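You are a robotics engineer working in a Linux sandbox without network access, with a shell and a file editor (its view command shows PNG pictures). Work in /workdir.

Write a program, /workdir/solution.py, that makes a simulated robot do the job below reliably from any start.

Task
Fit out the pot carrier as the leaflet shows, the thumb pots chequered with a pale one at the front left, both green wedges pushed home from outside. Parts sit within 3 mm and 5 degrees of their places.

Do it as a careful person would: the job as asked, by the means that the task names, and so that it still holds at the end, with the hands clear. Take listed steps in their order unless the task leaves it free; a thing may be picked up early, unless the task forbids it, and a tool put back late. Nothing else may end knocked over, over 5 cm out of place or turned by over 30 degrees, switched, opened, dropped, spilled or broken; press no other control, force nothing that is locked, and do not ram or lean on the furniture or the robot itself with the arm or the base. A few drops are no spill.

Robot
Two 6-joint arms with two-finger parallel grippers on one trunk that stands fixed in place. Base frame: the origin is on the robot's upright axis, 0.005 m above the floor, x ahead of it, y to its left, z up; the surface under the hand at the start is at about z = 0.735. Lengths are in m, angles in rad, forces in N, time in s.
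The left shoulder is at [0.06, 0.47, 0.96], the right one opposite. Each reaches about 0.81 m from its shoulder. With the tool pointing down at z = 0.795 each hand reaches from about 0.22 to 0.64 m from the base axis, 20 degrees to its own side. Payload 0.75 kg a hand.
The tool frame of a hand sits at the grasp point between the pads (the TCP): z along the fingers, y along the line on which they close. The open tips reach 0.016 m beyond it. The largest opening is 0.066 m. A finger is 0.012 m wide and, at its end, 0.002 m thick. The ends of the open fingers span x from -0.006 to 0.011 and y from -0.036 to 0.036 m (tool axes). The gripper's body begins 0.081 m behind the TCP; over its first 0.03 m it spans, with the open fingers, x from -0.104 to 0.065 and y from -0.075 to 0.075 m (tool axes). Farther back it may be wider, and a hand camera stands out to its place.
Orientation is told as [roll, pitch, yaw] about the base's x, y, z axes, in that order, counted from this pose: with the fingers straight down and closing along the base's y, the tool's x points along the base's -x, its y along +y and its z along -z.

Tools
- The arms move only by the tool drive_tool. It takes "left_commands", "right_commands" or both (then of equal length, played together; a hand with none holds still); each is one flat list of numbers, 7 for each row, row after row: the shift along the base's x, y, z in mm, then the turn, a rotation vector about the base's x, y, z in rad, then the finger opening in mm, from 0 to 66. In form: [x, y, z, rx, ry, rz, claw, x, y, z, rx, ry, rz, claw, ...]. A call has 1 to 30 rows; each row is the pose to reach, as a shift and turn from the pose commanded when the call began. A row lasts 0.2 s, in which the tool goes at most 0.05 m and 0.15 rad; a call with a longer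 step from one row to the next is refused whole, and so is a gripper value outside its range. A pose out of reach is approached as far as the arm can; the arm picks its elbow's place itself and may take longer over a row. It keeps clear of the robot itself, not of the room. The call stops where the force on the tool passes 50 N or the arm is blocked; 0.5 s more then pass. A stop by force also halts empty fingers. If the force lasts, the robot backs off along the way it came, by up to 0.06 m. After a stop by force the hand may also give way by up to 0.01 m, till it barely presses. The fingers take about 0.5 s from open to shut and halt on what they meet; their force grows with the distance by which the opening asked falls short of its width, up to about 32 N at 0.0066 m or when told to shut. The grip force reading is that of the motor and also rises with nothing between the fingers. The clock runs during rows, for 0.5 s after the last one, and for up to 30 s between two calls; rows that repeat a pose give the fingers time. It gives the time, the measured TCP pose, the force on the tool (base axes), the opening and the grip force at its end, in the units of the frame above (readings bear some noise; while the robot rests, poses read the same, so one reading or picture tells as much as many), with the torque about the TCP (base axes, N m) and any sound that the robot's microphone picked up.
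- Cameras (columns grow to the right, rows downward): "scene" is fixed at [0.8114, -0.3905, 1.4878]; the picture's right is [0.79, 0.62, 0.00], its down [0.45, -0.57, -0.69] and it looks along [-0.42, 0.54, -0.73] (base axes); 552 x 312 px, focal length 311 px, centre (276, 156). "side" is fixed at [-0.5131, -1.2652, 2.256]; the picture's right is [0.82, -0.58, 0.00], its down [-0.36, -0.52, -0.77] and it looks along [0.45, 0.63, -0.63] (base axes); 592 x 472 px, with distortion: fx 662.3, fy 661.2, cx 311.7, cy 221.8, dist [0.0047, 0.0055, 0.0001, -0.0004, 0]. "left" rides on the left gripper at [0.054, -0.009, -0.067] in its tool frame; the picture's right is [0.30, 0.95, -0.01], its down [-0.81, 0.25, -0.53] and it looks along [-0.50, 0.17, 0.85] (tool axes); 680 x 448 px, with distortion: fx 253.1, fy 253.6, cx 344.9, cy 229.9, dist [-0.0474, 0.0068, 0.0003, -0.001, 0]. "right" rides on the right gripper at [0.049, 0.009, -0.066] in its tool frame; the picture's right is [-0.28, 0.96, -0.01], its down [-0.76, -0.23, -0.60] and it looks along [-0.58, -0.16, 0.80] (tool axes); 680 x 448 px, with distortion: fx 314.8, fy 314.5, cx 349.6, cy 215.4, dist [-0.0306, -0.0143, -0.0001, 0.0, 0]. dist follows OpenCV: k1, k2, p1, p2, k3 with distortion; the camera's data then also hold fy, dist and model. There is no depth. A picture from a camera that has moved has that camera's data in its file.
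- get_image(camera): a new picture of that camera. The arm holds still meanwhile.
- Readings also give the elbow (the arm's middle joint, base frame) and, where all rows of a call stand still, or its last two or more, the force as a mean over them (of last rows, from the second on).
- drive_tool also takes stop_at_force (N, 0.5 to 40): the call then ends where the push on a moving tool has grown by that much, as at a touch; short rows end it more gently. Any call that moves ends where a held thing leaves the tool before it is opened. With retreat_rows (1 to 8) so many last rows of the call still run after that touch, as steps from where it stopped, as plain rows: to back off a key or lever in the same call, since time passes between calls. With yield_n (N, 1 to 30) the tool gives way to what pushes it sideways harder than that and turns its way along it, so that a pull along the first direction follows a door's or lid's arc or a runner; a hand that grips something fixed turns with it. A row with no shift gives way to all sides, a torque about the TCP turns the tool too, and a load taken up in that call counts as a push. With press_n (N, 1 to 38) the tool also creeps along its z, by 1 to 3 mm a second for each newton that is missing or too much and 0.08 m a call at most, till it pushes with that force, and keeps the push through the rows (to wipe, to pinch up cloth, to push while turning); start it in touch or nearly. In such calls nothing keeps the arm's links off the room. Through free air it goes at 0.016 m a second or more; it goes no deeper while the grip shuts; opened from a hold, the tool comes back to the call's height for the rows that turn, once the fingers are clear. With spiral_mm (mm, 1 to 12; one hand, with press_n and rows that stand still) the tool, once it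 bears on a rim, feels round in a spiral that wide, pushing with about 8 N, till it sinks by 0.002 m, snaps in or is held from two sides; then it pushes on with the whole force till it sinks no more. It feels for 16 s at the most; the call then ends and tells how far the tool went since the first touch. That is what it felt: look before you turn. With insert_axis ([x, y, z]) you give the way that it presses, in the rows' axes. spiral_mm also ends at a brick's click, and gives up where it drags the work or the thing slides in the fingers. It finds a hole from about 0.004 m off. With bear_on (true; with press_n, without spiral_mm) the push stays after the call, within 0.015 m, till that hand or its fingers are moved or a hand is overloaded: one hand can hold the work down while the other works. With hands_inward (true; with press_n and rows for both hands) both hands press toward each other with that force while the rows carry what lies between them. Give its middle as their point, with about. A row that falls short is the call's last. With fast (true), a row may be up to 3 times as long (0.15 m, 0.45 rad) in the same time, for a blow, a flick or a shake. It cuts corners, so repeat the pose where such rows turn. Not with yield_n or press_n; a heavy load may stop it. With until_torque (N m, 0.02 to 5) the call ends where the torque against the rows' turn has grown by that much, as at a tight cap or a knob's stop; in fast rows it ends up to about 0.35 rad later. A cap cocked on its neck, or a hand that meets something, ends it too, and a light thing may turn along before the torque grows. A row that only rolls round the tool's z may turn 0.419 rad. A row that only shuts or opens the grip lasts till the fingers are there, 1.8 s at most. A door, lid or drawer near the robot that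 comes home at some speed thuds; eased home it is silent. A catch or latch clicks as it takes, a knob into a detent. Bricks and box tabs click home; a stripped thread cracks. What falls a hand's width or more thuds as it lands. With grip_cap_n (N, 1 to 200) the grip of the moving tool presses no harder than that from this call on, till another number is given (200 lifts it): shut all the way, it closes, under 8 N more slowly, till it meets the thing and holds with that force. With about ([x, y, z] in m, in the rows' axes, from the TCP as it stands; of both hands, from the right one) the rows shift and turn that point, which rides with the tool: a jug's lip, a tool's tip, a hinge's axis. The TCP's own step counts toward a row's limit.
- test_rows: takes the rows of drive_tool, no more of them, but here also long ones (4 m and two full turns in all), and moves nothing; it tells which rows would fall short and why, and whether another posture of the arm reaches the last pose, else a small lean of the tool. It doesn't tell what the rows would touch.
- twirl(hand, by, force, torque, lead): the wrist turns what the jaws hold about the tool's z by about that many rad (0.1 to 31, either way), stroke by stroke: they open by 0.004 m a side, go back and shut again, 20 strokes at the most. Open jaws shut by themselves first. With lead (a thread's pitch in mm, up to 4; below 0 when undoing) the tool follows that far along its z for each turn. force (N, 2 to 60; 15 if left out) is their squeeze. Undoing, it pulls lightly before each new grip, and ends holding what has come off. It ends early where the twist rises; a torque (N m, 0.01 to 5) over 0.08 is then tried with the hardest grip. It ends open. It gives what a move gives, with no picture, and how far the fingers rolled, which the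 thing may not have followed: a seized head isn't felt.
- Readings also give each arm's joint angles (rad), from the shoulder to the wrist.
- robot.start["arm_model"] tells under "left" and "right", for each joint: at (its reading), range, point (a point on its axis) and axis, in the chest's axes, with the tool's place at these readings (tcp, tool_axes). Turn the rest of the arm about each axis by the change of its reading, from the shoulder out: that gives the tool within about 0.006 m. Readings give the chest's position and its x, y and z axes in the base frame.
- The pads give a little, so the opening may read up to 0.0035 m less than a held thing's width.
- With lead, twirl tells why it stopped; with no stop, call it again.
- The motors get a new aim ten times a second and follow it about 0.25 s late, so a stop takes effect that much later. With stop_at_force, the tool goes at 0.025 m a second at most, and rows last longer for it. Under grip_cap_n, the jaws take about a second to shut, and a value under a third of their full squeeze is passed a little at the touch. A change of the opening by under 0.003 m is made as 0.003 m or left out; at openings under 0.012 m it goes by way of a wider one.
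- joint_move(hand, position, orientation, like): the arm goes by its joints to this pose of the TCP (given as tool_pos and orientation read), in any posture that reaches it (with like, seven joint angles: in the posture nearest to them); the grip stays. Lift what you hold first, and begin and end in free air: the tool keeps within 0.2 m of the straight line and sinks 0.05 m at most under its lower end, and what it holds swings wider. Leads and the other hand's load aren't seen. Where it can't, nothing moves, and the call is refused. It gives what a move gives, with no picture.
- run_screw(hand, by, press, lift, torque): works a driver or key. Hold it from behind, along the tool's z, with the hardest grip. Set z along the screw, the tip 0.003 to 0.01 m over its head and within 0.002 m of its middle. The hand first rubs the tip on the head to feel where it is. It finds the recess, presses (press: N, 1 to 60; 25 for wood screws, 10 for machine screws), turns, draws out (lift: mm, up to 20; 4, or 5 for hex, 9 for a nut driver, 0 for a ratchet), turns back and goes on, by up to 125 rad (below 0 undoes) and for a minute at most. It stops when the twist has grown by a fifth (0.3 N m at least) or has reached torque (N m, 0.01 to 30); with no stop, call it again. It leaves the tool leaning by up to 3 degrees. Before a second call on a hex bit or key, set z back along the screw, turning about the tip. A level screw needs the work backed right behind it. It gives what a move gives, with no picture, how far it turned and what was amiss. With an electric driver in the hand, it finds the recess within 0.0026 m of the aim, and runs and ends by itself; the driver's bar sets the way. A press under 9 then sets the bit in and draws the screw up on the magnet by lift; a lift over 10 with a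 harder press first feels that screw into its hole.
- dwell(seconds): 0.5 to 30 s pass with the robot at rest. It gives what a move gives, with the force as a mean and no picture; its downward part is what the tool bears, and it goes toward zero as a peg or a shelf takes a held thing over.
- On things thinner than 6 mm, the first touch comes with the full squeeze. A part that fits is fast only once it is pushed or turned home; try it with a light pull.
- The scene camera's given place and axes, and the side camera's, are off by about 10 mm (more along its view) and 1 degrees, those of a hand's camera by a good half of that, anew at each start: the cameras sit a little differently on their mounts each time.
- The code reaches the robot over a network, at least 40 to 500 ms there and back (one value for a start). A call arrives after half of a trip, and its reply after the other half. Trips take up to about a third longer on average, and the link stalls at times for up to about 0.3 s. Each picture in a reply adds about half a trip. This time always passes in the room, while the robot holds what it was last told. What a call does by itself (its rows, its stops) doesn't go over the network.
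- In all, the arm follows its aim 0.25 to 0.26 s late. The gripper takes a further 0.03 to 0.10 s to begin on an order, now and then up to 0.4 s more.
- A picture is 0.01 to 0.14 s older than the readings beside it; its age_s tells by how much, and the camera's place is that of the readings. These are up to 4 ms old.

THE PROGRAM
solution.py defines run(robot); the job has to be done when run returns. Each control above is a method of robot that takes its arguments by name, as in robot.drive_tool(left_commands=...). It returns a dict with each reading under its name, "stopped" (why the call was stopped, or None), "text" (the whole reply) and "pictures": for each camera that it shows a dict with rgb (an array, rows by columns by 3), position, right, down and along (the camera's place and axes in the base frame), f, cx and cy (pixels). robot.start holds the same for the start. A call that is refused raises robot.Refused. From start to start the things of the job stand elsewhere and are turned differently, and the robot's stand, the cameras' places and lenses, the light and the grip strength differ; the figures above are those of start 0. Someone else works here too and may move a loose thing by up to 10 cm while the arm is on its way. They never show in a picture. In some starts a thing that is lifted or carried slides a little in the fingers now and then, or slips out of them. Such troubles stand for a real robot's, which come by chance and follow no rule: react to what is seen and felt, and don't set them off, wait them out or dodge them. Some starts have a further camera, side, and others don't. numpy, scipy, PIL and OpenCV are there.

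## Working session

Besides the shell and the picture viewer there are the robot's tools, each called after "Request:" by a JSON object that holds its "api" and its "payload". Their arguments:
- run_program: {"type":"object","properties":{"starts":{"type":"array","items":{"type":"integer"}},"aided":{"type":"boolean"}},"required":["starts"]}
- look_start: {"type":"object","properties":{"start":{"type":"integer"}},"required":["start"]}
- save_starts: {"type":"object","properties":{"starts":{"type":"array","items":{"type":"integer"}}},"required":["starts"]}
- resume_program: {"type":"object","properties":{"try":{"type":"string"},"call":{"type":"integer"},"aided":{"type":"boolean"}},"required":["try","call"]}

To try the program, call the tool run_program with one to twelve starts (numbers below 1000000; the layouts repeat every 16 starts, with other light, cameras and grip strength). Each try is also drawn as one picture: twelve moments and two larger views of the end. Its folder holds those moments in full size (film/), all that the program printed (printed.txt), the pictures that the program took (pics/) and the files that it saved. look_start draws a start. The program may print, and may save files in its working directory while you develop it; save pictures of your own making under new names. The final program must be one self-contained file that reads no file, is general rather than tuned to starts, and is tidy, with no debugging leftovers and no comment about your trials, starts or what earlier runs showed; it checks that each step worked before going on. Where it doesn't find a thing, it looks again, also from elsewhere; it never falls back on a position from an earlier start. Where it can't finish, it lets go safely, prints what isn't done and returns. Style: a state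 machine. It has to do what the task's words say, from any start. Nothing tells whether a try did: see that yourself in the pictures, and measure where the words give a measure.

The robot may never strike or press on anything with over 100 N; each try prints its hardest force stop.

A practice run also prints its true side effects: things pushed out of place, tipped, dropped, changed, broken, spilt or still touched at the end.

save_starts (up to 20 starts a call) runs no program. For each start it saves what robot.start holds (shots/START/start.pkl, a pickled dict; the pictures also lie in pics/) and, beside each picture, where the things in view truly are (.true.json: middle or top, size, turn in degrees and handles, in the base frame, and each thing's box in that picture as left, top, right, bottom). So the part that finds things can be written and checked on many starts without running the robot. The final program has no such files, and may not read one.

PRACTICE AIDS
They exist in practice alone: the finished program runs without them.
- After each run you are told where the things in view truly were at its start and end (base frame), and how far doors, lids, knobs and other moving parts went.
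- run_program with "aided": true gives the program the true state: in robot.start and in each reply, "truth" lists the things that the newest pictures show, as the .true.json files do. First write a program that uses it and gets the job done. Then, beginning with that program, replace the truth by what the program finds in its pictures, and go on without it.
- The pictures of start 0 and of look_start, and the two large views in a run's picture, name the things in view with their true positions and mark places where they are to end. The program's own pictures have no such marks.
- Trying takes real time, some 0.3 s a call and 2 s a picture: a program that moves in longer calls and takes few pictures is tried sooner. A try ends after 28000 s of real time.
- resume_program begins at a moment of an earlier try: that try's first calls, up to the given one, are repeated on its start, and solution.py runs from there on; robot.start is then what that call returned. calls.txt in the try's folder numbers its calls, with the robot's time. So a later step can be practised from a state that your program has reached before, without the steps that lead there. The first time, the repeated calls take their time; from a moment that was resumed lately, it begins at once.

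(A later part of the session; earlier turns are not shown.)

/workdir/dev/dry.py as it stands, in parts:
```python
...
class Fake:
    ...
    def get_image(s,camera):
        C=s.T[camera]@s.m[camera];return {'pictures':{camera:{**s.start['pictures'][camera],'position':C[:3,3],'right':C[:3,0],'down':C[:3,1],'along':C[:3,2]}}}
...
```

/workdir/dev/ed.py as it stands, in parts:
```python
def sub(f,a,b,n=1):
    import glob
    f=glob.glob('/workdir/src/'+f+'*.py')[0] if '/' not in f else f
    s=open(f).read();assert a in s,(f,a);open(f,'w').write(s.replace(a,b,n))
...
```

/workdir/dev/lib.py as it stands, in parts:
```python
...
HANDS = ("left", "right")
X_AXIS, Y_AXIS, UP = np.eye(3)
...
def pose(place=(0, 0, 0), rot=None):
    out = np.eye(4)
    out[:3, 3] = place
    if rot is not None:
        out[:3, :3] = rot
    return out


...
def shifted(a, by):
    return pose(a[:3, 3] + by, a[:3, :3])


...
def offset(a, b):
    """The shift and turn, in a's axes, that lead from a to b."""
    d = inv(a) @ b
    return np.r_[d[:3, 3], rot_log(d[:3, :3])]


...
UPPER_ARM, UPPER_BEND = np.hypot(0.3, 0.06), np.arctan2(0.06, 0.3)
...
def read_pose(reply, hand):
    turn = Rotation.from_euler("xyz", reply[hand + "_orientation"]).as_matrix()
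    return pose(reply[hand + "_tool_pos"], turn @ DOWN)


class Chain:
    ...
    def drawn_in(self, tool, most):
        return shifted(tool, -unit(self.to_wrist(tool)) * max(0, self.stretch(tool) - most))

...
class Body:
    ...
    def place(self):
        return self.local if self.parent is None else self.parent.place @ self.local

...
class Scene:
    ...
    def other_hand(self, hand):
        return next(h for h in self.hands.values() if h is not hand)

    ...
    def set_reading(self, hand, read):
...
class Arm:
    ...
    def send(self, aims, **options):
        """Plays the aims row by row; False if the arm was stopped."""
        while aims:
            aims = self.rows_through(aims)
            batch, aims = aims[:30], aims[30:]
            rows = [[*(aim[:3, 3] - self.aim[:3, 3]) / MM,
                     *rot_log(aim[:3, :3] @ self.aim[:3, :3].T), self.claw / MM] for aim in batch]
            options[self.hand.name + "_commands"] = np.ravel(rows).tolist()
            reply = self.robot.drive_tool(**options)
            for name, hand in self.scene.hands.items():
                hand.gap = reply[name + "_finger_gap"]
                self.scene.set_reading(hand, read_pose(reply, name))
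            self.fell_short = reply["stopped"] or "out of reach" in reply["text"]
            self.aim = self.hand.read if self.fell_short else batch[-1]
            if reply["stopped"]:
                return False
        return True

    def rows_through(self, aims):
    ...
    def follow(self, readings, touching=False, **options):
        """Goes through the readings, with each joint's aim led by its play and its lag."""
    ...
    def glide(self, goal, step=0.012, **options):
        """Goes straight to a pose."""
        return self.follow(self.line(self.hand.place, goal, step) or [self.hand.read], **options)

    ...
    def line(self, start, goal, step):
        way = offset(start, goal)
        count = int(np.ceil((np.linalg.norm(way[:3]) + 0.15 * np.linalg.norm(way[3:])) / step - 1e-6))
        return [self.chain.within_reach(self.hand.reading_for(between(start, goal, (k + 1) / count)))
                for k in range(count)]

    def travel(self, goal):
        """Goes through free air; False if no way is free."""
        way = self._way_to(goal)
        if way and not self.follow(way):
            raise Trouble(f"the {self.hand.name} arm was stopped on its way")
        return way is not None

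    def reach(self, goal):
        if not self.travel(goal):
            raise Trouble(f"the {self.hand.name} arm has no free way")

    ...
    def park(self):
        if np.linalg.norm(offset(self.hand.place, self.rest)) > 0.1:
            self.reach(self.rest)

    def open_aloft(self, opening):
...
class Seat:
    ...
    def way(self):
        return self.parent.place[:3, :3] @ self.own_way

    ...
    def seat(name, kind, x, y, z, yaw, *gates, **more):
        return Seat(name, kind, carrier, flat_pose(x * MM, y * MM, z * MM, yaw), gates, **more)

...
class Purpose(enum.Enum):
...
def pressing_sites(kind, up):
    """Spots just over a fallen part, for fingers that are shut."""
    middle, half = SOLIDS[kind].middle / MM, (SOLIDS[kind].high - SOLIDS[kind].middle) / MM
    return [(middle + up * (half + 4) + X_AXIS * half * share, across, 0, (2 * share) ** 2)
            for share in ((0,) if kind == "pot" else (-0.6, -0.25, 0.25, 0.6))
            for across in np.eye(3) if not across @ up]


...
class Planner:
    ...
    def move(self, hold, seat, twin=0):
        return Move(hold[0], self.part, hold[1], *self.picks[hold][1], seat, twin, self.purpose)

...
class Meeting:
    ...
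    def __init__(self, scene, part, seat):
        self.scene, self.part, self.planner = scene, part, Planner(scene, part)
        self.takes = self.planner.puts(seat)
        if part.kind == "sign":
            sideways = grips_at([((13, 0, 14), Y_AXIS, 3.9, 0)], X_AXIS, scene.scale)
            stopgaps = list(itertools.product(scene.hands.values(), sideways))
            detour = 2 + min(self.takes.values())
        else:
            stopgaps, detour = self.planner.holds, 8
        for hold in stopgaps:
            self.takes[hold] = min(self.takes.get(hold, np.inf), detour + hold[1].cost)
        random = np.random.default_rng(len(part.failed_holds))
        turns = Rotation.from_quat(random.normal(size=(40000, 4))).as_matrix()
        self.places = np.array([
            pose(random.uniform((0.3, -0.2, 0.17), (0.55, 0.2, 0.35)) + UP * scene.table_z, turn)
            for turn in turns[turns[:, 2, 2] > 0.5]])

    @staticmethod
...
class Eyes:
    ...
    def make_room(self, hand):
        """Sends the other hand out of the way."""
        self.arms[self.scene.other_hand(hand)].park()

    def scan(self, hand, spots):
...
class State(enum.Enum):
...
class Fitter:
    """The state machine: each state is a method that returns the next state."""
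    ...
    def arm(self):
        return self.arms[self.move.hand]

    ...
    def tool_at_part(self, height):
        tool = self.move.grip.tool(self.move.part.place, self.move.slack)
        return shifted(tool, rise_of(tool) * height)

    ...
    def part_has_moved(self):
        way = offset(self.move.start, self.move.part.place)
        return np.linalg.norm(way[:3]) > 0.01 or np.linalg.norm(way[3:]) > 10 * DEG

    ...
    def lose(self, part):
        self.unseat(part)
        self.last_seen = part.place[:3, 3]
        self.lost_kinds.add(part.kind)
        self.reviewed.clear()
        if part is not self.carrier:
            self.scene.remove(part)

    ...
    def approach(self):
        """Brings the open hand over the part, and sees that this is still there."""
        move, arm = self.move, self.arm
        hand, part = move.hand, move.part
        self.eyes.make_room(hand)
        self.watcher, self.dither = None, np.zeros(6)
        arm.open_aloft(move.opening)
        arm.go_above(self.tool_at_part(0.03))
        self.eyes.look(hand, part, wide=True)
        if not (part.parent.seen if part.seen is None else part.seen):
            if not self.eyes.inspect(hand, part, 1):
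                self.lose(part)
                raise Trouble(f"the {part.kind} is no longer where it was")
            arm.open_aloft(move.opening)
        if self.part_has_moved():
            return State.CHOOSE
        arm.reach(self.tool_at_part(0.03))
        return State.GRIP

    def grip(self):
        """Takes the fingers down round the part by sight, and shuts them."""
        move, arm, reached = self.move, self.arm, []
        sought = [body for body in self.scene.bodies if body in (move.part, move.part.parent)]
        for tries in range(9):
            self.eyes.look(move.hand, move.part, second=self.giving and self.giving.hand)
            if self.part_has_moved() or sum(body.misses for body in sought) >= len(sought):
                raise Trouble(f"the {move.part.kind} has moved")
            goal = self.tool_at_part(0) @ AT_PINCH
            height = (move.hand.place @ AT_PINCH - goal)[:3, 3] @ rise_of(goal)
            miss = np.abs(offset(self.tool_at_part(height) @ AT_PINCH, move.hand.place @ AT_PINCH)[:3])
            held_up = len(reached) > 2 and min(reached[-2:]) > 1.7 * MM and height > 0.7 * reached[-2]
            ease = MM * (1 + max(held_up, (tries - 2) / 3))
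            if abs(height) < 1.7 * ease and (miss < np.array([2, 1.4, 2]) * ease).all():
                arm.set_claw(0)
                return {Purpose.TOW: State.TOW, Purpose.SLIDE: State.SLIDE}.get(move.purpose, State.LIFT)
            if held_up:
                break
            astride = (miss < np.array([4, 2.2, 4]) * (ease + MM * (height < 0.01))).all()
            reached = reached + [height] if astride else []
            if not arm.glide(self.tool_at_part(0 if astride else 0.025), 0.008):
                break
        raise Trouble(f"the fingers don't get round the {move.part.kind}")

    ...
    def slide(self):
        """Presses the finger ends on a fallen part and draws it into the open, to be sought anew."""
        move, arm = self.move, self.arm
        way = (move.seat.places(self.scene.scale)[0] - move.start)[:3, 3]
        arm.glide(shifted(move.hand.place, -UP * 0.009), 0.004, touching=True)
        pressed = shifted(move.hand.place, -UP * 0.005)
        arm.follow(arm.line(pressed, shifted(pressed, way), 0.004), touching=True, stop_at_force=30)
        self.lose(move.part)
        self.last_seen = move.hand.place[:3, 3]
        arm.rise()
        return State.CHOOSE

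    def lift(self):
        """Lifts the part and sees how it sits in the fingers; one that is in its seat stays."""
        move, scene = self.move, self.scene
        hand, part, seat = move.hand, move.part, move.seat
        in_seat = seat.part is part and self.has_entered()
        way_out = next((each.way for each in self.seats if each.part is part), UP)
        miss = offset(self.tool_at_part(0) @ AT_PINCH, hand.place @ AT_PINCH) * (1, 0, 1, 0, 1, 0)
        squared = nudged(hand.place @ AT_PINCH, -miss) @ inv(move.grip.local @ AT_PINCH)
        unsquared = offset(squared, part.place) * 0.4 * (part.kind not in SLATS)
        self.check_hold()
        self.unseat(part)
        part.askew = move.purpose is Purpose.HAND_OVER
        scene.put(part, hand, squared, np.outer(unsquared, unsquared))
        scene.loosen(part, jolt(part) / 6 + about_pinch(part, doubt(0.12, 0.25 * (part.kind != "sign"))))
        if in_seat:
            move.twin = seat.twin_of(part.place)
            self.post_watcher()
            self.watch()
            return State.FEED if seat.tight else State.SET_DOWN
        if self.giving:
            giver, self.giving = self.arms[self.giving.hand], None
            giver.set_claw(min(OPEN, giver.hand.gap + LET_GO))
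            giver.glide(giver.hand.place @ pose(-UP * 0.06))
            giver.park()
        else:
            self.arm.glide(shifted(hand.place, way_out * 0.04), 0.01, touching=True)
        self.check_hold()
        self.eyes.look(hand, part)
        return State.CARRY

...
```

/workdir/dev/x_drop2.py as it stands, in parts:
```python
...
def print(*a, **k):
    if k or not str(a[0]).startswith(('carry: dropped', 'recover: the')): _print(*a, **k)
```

```bash
cd /workdir && . env.sh && python3 - <<'E'
import sys; sys.path.insert(0,'dev')
from ed import *
sub('f_','''            for name, hand in self.scene.hands.items():
                hand.gap = reply[name + "_finger_gap"]
                self.scene.set_reading(hand, read_pose(reply, name))
''','''            self.take_readings(reply)
''')
sub('f_','''            if reply["stopped"]:
                return False
        return True
''','''            if self.bend_elbow_back(reply) or reply["stopped"]:
                return False
        return True

    def take_readings(self, reply):
        for name, hand in self.scene.hands.items():
            hand.gap = reply[name + "_finger_gap"]
            self.scene.set_reading(hand, read_pose(reply, name))

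    def bend_elbow_back(self, reply):
        """Brings the elbow to its proper side if it has sunk past straight; whether it had."""
        name = self.hand.name
        angles = np.array(reply[name + "_joint angles"])
        if angles[3] > UPPER_BEND:
            return False
        goal = self.chain.drawn_in(shifted(self.hand.read, UP * 0.03), 0.58)
        self.take_readings(self.robot.joint_move(
            hand=name, position=goal[:3, 3].tolist(), orientation=reply[name + "_orientation"],
            like=(angles + (0, -0.35, 0, 0.7, 0, -0.35, 0)).tolist()))
        self.aim = goal
        return True
''')
sub('f_','''        if np.linalg.norm(offset(self.hand.place, self.rest)) > 0.1:
            self.reach(self.rest)
''','''        """Goes to rest; False if no way is free."""
        return np.linalg.norm(offset(self.hand.place, self.rest)) < 0.1 or self.travel(self.rest)
''')
sub('h_','''        """Sends the other hand out of the way."""
        self.arms[self.scene.other_hand(hand)].park()
''','''        """Sends the other hand out of the way; where this one hems it in, this one goes first."""
        other = self.arms[self.scene.other_hand(hand)]
        if not other.park() and self.arms[hand].park():
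            other.park()
''')
sub('i_','''            giver.park()
''','''            self.eyes.make_room(hand)
''')
sub('g_','''        self.places = np.array([
            pose(random.uniform((0.3, -0.2, 0.17), (0.55, 0.2, 0.35)) + UP * scene.table_z, turn)
            for turn in turns[turns[:, 2, 2] > 0.5]])
''','''        middle = np.array([seat.parent.place[0, 3], 0, scene.table_z])
        self.places = np.array([pose(middle + random.uniform((-0.13, -0.2, 0.17), (0.06, 0.2, 0.35)), turn)
                                for turn in turns[turns[:, 2, 2] > 0.5]])
''')
sub('g_','''    return [(middle + up * (half + 4) + X_AXIS * half * share, across, 0, (2 * share) ** 2)
            for share in ((0,) if kind == "pot" else (-0.6, -0.25, 0.25, 0.6))
            for across in np.eye(3) if not across @ up]
''','''    over, shares = (1.5, (0,)) if kind == "pot" and not up[2] else (4, (-0.6, -0.25, 0.25, 0.6))
    return [(middle + up * (half + over) + X_AXIS * half * share, across, 0, (2 * share) ** 2)
            for share in shares for across in np.eye(3) if not across @ up]
''')
sub('i_','''        arm.glide(shifted(move.hand.place, -UP * 0.009), 0.004, touching=True)
        pressed = shifted(move.hand.place, -UP * 0.005)
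        arm.follow(arm.line(pressed, shifted(pressed, way), 0.004), touching=True, stop_at_force=30)
''','''        pressed = shifted(self.tool_at_part(0), -UP * 0.01)
        arm.glide(pressed, 0.004, touching=True)
        arm.follow(arm.line(pressed, shifted(pressed, way), 0.004), touching=True, stop_at_force=30)
''')
sub('i_','''            if self.part_has_moved() or sum(body.misses for body in sought) >= len(sought):
''','''            if self.part_has_moved() or sum(body.misses for body in sought) >= len(sought):
                if move.part.askew and not self.giving:
                    self.lose(move.part)
''')
sub('i_','''                return {Purpose.TOW: State.TOW, Purpose.SLIDE: State.SLIDE}.get(move.purpose, State.LIFT)
''','''                on_table = {Purpose.TOW: State.TOW, Purpose.SLIDE: State.SLIDE}
                return on_table.get(move.purpose, State.LIFT)
''')
E
cat > dev/x_elbow.py <<'E'

def run(robot):
    st = dict(robot.start); import pickle
    s0 = {'pictures': {h: robot.get_image(camera=h)['pictures'][h] for h in HANDS}}
    robot.start = {**st, **s0}
    if 'arm_model' not in st: print('no model', list(st)); return
    f = Fitter(robot); a = f.arms[f.scene.hands['left']]
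    def show(): r = robot.dwell(seconds=0.5); print(r['left_joint angles'], r['left_tool_pos'], a.aim[:3, 3].round(3))
    show(); print(a.send([a.aim] * 2)); show(); print(a.park()); show()
E
python3 dev/build.py dev/x_elbow.py; sed -n '/^def lettering/,/^def find_parts/p' src/e_search.py
```

```text
def lettering(views, place):
    """How many times brighter than its face the words on the upper half of a supposed sign are."""
    def level(picture, low, high, percent):
        band = np.stack(np.mgrid[-20:21, :1, low:high], -1).reshape(-1, 3) * MM
        return np.percentile(picture.sample(picture.level, picture.pixels(apply(place, band))), percent)

    return np.mean([level(p, 26, 46, 90) / (1 + max(level(p, 14, 20, 90), level(p, 26, 46, 25)))
                    for p in views] or [0])


def lettering_up(scene, pictures, place):
    """The pose of a supposed sign, turned so that its lettering is at its top; None without any."""
    views = [fit.picture for fit in fullest_views(scene, pictures, "sign", place)]
    middle = pose(SOLIDS["sign"].middle * scene.scale)
    turned = [place @ middle @ pose(rot=rot_y(k * np.pi / 2)) @ inv(middle) for k in range(4)]
    place = fitted_askew(scene, pictures, "sign", max(turned, key=lambda way: lettering(views, way)))
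    return place if lettering(views, place) > 1.25 else None


def fallen_places(scene, pictures, kind):
    """The likeliest poses of a part that was dropped or knocked over."""
    slopes = (0, 9 * DEG) if SOLIDS[kind].radius > 0.05 else (0,)
    rests = [rot_y(slope) @ rot_x(roll) for slope in slopes for roll in (0, *TOPPLED.get(kind, ()))]
    places = [fitted_askew(scene, pictures, kind, place) for rest in rests
              for place in Search(scene, pictures, kind, rest, 3).best(10, 2 * np.pi)]
    if kind == "sign":
        places = [lettering_up(scene, pictures, place) for place in places]
    return [place for place in places if place is not None]


def refind_carrier(scene, pictures, carrier):
    """Finds the carrier after it was moved, with all that it holds; whether it showed."""
    load = [body for body in scene.bodies if carrier in (body, body.parent)]
    for picture in pictures:
        scene.recall(picture)
        explain(scene, picture, load)
    best, most = None, 0.62
    for place in Search(scene, pictures, "carrier", np.eye(3), 3).best(8, np.pi):
        place = place @ (HALF_TURN if place[:3, 0] @ carrier.place[:3, 0] < 0 else np.eye(4))
        with scene.supposing(carrier, place):
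            share = support(scene, pictures, "carrier", place, [carrier])
        if share > most:
            best, most = place, share
    if best is None:
        return False
    scene.put(carrier, scene.table, best, doubt((3, 3, 0.05), (0.02, 0.02, 2)))
    for picture in pictures:
        scene.recall(picture)
        scene.see([picture], carrier, least=0.62)
    return True


def is_vacant(scene, kind, place):
    shape = Shape(SOLIDS[kind], place, scene.scale)
    core = apply(place, (shape.solid.points - shape.solid.outward * 2.4 * MM)[::7] * scene.scale)
    others = scene.shapes(scene.of_kind("stand") if kind == "sign" else ())
    return (all(np.mean(other.solid.depth(other.own(core)) > 0) < 0.1 for other in others)
            and all(np.linalg.norm(scene.shape(twin).middle - shape.middle) > 0.016
                    for twin in scene.of_kind(kind)))


def find_parts(scene, pictures, kind, number, least, fallen=False):
```

Request:
{"api": "resume_program", "payload": {"try": "032_start129", "call": 309}}

```text
start 129: the program ran to its end; ended at 837 s after 8 calls; force stops 1, the hardest at 50 N; side effects: carrier spine is still touched; carrier spine was dropped, not set down; picture: runs/033_start129/film.png
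truly, at the start (base frame, m): pot carrier middle [0.541, 0.16, 0.811], turned -91.0 degrees; long divider middle [0.547, 0.396, 0.755], turned -5.0 degrees; black sign middle [0.389, 0.477, 0.767], turned -95.0 degrees; short divider middle [0.674, 0.356, 0.751], turned -8.0 degrees; short divider middle [0.759, 0.445, 0.751], turned 170.0 degrees; short divider middle [0.645, 0.495, 0.751], turned -77.0 degrees; pale thumb pot middle [0.542, -0.193, 0.769], turned -88.0 degrees; dark thumb pot middle [0.338, -0.078, 0.769], turned -103.0 degrees; dark thumb pot middle [0.472, -0.163, 0.769], turned -90.0 degrees; pale thumb pot middle [0.476, -0.069, 0.769], turned -109.0 degrees; pale thumb pot middle [0.528, -0.017, 0.769], turned -1.0 degrees; dark thumb pot middle [0.393, 0.001, 0.769], turned 68.0 degrees; dark thumb pot middle [0.591, -0.088, 0.769], turned -96.0 degrees; pale thumb pot middle [0.641, -0.002, 0.769], turned -86.0 degrees; carrier handle middle [0.429, 0.205, 0.742], turned -92.0 degrees; locking wedge middle [0.516, 0.352, 0.741], turned -83.0 degrees
truly, at the end (base frame, m): pot carrier middle [0.541, 0.16, 0.811], turned -91.0 degrees; long divider middle [0.097, -0.022, 0.144], turned -102.0 degrees; black sign middle [0.389, 0.477, 0.767], turned -95.0 degrees; short divider middle [0.675, 0.361, 0.74], turned -14.0 degrees; short divider middle [0.759, 0.445, 0.751], turned 170.0 degrees; short divider middle [0.645, 0.495, 0.751], turned -77.0 degrees; pale thumb pot middle [0.542, -0.193, 0.769], turned -88.0 degrees; dark thumb pot middle [0.379, -0.085, 0.769], turned -141.0 degrees; dark thumb pot middle [0.472, -0.163, 0.769], turned -90.0 degrees; pale thumb pot middle [0.476, -0.069, 0.769], turned -109.0 degrees; pale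 thumb pot middle [0.528, -0.017, 0.769], turned -1.0 degrees; dark thumb pot middle [0.393, 0.001, 0.769], turned 68.0 degrees; dark thumb pot middle [0.591, -0.088, 0.769], turned -96.0 degrees; pale thumb pot middle [0.641, -0.002, 0.769], turned -86.0 degrees; carrier handle middle [0.429, 0.205, 0.742], turned -92.0 degrees; locking wedge middle [0.523, 0.351, 0.741], turned -83.0 degrees
[1.278, 1.044, 0.0, 0.096, -0.278, 2.21, 1.6] [0.252, -0.0133, 0.9947] [ 0.252 -0.014  0.994]
False
[1.276, 0.695, 0.0, 0.785, -0.239, 1.916, 1.682] [0.2434, 0.0183, 0.9918] [0.242 0.019 1.01 ]
True
[0.291, -0.342, 0.0, 1.998, -0.005, 1.503, 0.293] [0.3004, 0.3994, 1.0374] [0.299 0.4   1.041]
```

```bash
cd /workdir && ls && ls dev src && wc -l src/*.py
```

```text
dev
env.sh
pics
runs
scenes
shots
snaps.pkl
solution.py
src
start0
trace.txt
v
dev:
T3.pkl
Xl.npy
all_plan.sh
alltruth.py
alltruth.txt
base0.py
bias.py
build.py
car1.py
car2.py
car3.py
creep.py
drift.py
drift2.py
dry.py
e1.py
ed.py
ent.py
feed2.py
feed3.py
feeds.py
fing1.py
fing2.py
fing3.py
fv.py
grip1.py
grip2.py
gripviews.pkl
hooks.py
hopsd.py
jv.py
jv2.py
kin1.py
lagstat.py
ld.py
lib.py
mfit.py
mont.py
ov.py
ovz.py
own.py
parts1.py
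plot.py
pot1.py
pot2.py
pull.py
pull2.py
rec.py
rel.py
replay.py
rp.py
rubs.py
rubs2.py
score.py
seg.sh
signdip.py
signdip2.py
signdip3.py
skip.py
slack.py
slides.py
slips.py
sol_018.py
src_before_handover
src_run023
src_run024
src_run026
src_run030
src_run031
t_best.py
t_car.py
t_ekf.py
t_face.py
t_fall.py
t_fall2.py
t_find.py
t_fing.py
t_force.py
t_fric.py
t_grip.py
t_grip2.py
t_grip3.py
t_ik.py
t_ik2.py
t_ik3.py
t_mask.py
t_met.py
t_met2.py
t_miss.py
t_one.py
t_ov.py
t_plan.py
t_play.py
t_scenes.py
t_shade.py
t_show.py
t_sign.py
t_sign2.py
t_sign3.py
t_slide.py
t_stand.py
t_sup.py
t_wall.py
t_way.py
t_x.py
t_y.py
top.py
tr.py
tt.py
tv.py
v4.py
why.py
x_body.py
x_creep.py
x_dip.py
x_drop.py
x_drop2.py
x_dropsign.py
x_elbow.py
x_hop.py
x_rub.py
x_survey.py
xr.npy

src:
a_geom.py
b_parts.py
c_vision.py
d_world.py
e_search.py
e_space.py
f_arms.py
g_plan.py
h_eyes.py
i_job.py
   245 src/a_geom.py
   210 src/b_parts.py
   271 src/c_vision.py
   355 src/d_world.py
   265 src/e_search.py
   132 src/e_space.py
   204 src/f_arms.py
   527 src/g_plan.py
   161 src/h_eyes.py
   621 src/i_job.py
  2991 total
```

```bash
cd /workdir && diff -r dev/src_run031 src | head -400
```

```text
diff -r dev/src_run031/f_arms.py src/f_arms.py
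32,34c32
<             for name, hand in self.scene.hands.items():
<                 hand.gap = reply[name + "_finger_gap"]
<                 self.scene.set_reading(hand, read_pose(reply, name))
---
>             self.take_readings(reply)
37c35
<             if reply["stopped"]:
---
>             if self.bend_elbow_back(reply) or reply["stopped"]:
40a39,56
>     def take_readings(self, reply):
>         for name, hand in self.scene.hands.items():
>             hand.gap = reply[name + "_finger_gap"]
>             self.scene.set_reading(hand, read_pose(reply, name))
> 
>     def bend_elbow_back(self, reply):
>         """Brings the elbow to its proper side if it has sunk past straight; whether it had."""
>         name = self.hand.name
>         angles = np.array(reply[name + "_joint angles"])
>         if angles[3] > UPPER_BEND:
>             return False
>         goal = self.chain.drawn_in(shifted(self.hand.read, UP * 0.03), 0.58)
>         self.take_readings(self.robot.joint_move(
>             hand=name, position=goal[:3, 3].tolist(), orientation=reply[name + "_orientation"],
>             like=(angles + (0, -0.35, 0, 0.7, 0, -0.35, 0)).tolist()))
>         self.aim = goal
>         return True
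> 
173,174c189,190
<         if np.linalg.norm(offset(self.hand.place, self.rest)) > 0.1:
<             self.reach(self.rest)
---
>         """Goes to rest; False if no way is free."""
>         return np.linalg.norm(offset(self.hand.place, self.rest)) < 0.1 or self.travel(self.rest)
diff -r dev/src_run031/g_plan.py src/g_plan.py
71a72
>     SLIDE = enum.auto()
125a127,134
> def pressing_sites(kind, up):
>     """Spots just over a fallen part, for fingers that are shut."""
>     middle, half = SOLIDS[kind].middle / MM, (SOLIDS[kind].high - SOLIDS[kind].middle) / MM
>     over, shares = (1.5, (0,)) if kind == "pot" and not up[2] else (4, (-0.6, -0.25, 0.25, 0.6))
>     return [(middle + up * (half + over) + X_AXIS * half * share, across, 0, (2 * share) ** 2)
>             for share in shares for across in np.eye(3) if not across @ up]
> 
> 
138c147
<     if purpose is Purpose.HAND_OVER:
---
>     if purpose in (Purpose.HAND_OVER, Purpose.SLIDE):
141c150
<         sites = fallen_sites(kind, up)
---
>         sites = pressing_sites(kind, up) if purpose is Purpose.SLIDE else fallen_sites(kind, up)
229c238
<         widest = WITHIN_HANDLE if on_handle else OPEN
---
>         widest = 0 if self.purpose is Purpose.SLIDE else WITHIN_HANDLE if on_handle else OPEN
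351,353c360,362
<         self.places = np.array([
<             pose(random.uniform((0.3, -0.2, 0.17), (0.55, 0.2, 0.35)) + UP * scene.table_z, turn)
<             for turn in turns[turns[:, 2, 2] > 0.5]])
---
>         middle = np.array([seat.parent.place[0, 3], 0, scene.table_z])
>         self.places = np.array([pose(middle + random.uniform((-0.13, -0.2, 0.17), (0.06, 0.2, 0.35)), turn)
>                                 for turn in turns[turns[:, 2, 2] > 0.5]])
468a478,515
> def plan_slide(scene, part, tries):
>     """A way of one or two legs over bare table to where a fallen part can be gripped.
> 
>     Gives its cost, and the move that slides the part along the first leg. The more tries there
>     have been, the more is left to chance.
>     """
>     planner, ground, solid = Planner(scene, part, purpose=Purpose.SLIDE), scene.ground, part.solid
>     room, random, options = ground.room(planner.others), np.random.default_rng(tries), []
>     core = apply(part.place, solid.middle + random.uniform(-1, 1, (200, 3))
>                  * np.maximum(0, solid.high - solid.middle - 0.005))
>     legs = [rot_z(turn * DEG)[:, 0] * far for far in (0.015, 0.03, 0.06, 0.1, 0.15)
>             for turn in range(0, 360, 10)]
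>     for first, second in [(leg, np.zeros(3)) for leg in legs] + list(random.choice(legs, (3000, 2))):
>         cost = random.uniform(0, 1 + tries ** 2 / 3) + 3 * second.any()
>         for start, leg in ((0, first), (first, second)):
>             rooms = room[ground.cells(core + start + np.linspace(0, leg, 12)[:, None])]
>             cost += np.linalg.norm(leg) * (15 + 2000 * np.mean(rooms == 0))
>         options.append((cost + np.mean((0.08 / (rooms[-1] + 0.01)) ** 2),
>                         (shifted(part.place, first), shifted(part.place, first + second))))
> 
>     def best_hold(place):
>         costs = [(cost + hand.chain.strain(place @ grip.local), (hand, grip))
>                  for (hand, grip), (cost, _) in planner.picks.items()]
>         return cheapest(costs, lambda hold: planner.crowding(hold[0], place @ hold[1].local, 0, place))
> 
>     def further_cost(stops):
>         with scene.supposing(part, stops[1]):
>             picker = Planner(scene, part, purpose=Purpose.HAND_OVER)
>             picker.holds = picker.holds[::4]
>             picking = min(best_of(picker.picks.values())[0], 60)
>         return picking / 2 + best_hold(stops[0])[0] / 4
> 
>     cost, stops = cheapest(options, further_cost) if planner.picks else NO_PLAN
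>     if stops is None:
>         return NO_PLAN
>     return cost, planner.move(best_hold(stops[0])[1], table_seat(scene, part.kind, stops[0]))
> 
> 
476c523,527
<     return best
---
>     cost, move = best
>     hemmed_in = [part for part in parts
>                  if has_fallen(part) and (cost > 30 or (part is move.part and part.failed_holds))]
>     slide = best_of(plan_slide(scene, part, seat.tries) for part in hemmed_in)
>     return slide if slide[1] else best
diff -r dev/src_run031/h_eyes.py src/h_eyes.py
90,91c90,93
<         """Sends the other hand out of the way."""
<         self.arms[self.scene.other_hand(hand)].park()
---
>         """Sends the other hand out of the way; where this one hems it in, this one goes first."""
>         other = self.arms[self.scene.other_hand(hand)]
>         if not other.park() and self.arms[hand].park():
>             other.park()
diff -r dev/src_run031/i_job.py src/i_job.py
5c5
< MOST_TRIES = 10
---
> MOST_TRIES = 14
14a15
>     SLIDE = "slide"
348a350,351
>                 if move.part.askew and not self.giving:
>                     self.lose(move.part)
357c360,361
<                 return State.TOW if move.purpose is Purpose.TOW else State.LIFT
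---
>                 on_table = {Purpose.TOW: State.TOW, Purpose.SLIDE: State.SLIDE}
>                 return on_table.get(move.purpose, State.LIFT)
386a391,402
>     def slide(self):
>         """Presses the finger ends on a fallen part and draws it into the open, to be sought anew."""
>         move, arm = self.move, self.arm
>         way = (move.seat.places(self.scene.scale)[0] - move.start)[:3, 3]
>         pressed = shifted(self.tool_at_part(0), -UP * 0.01)
>         arm.glide(pressed, 0.004, touching=True)
>         arm.follow(arm.line(pressed, shifted(pressed, way), 0.004), touching=True, stop_at_force=30)
>         self.lose(move.part)
>         self.last_seen = move.hand.place[:3, 3]
>         arm.rise()
>         return State.CHOOSE
> 
410c426
<             giver.park()
---
>             self.eyes.make_room(hand)
```

```bash
cd /workdir && . env.sh && python3 dev/build.py final && awk 'length>105 {print FILENAME": "FNR": "length}' solution.py; sed -n 350,375p src/g_plan.py; cat dev/x_drop2.py; cat dev/skip.py
```

```text
solution.py: 2043: 107
        if part.kind == "sign":
            sideways = grips_at([((13, 0, 14), Y_AXIS, 3.9, 0)], X_AXIS, scene.scale)
            stopgaps = list(itertools.product(scene.hands.values(), sideways))
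            detour = 2 + min(self.takes.values())
        else:
            stopgaps, detour = self.planner.holds, 8
        for hold in stopgaps:
            self.takes[hold] = min(self.takes.get(hold, np.inf), detour + hold[1].cost)
        random = np.random.default_rng(len(part.failed_holds))
        turns = Rotation.from_quat(random.normal(size=(40000, 4))).as_matrix()
        middle = np.array([seat.parent.place[0, 3], 0, scene.table_z])
        self.places = np.array([pose(middle + random.uniform((-0.13, -0.2, 0.17), (0.06, 0.2, 0.35)), turn)
                                for turn in turns[turns[:, 2, 2] > 0.5]])

    @staticmethod
    def opening(grip):
        return min(OPEN, grip.width + 0.02)

    def best(self, giver, grip):
        """For the giver's grip: the cost, and the part's pose with the taker's grip."""
        scene, taker = self.scene, self.scene.other_hand(giver)
        strains = giver.chain.strain(self.places @ grip.local)
        places, strains, options = self.places[strains < 6], strains[strains < 6], []
        for (hand, taking), cost in self.takes.items():
            if hand is taker:
                costs = cost + strains + strain_along(taker, places @ taking.local, UP * 0.03)


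# ---- dev: drop each part once while rising; force a slide for some
_steps = leaflet_steps
def leaflet_steps(c):
    s = _steps(c); s[2].slid = s[6].slid = True; return [s[k] for k in (0, 1, 2, 4, 5, 6)]
_carry = Fitter.carry
def _carry2(s):
    m = s.move
    if m.part.kind != s.seat.kind or hasattr(s.seat, 'dropped'): return _carry(s)
    s.seat.dropped = True
    rnd = np.random.default_rng(int(abs(m.hand.q[0]) * 1e6))
    t = shifted(m.hand.place, rnd.uniform((-.02, -.02, .02), (.02, .02, .09))); t[:3, :3] = rot_exp(rnd.normal(0, .12, 3)) @ t[:3, :3]
    s.arm.travel(t)
    _say('NOTE drop', m.part.kind, m.part.place[:3, 3].round(3))
    s.arm.set_claw(OPEN); s.arm.set_claw(0)
    raise Trouble('dropped')
Fitter.carry = _carry2
_pm = plan_move
def plan_move(scene, parts, seat):
    f = [p for p in parts if has_fallen(p)]
    if f and not hasattr(seat, 'slid'):
        seat.slid = True; r = plan_slide(scene, f[0], 4)
        if r[1]: return r
    return _pm(scene, f or parts, seat)
_wrap(Fitter, 'slide', before=lambda s: _say('NOTE slide', s.move.part.kind, apply(s.move.start, s.move.part.solid.middle).round(3), 'by', ((s.move.seat.places(s.scene.scale)[0] - s.move.start)[:2, 3] / MM).round()))
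_wrap(Eyes, 'find_missing', after=lambda s, r, *a: [_say('NOTE fallen', b.kind, apply(b.place, b.solid.middle).round(3)) for b in s.scene.bodies if has_fallen(b)])
_print = print
def print(*a, **k):
    if k or not str(a[0]).startswith(('carry: dropped', 'recover: the')): _print(*a, **k)

# ---- dev: skip seats that fail, to learn about the later steps
_choose = Fitter.choose
def _choose2(s):
    s.troubles = 0
    while True:
        seat = next((t for t in s.seats if t not in s.done), None)
        if seat is None: return _choose(s)
        seat.visits = getattr(seat, 'visits', 0) + 1
        r = _choose(s) if seat.visits < 22 and seat.tries < 11 else State.FINISH
        if r is not State.FINISH: return r
        _say('NOTE skip', seat.name); print('skip', seat.name); s.seats.remove(seat); s.searches = 0
        if seat.kind == 'handle': return State.FINISH
        COUNTS[seat.kind] = len(s.scene.of_kind(seat.kind))
Fitter.choose = _choose2
```

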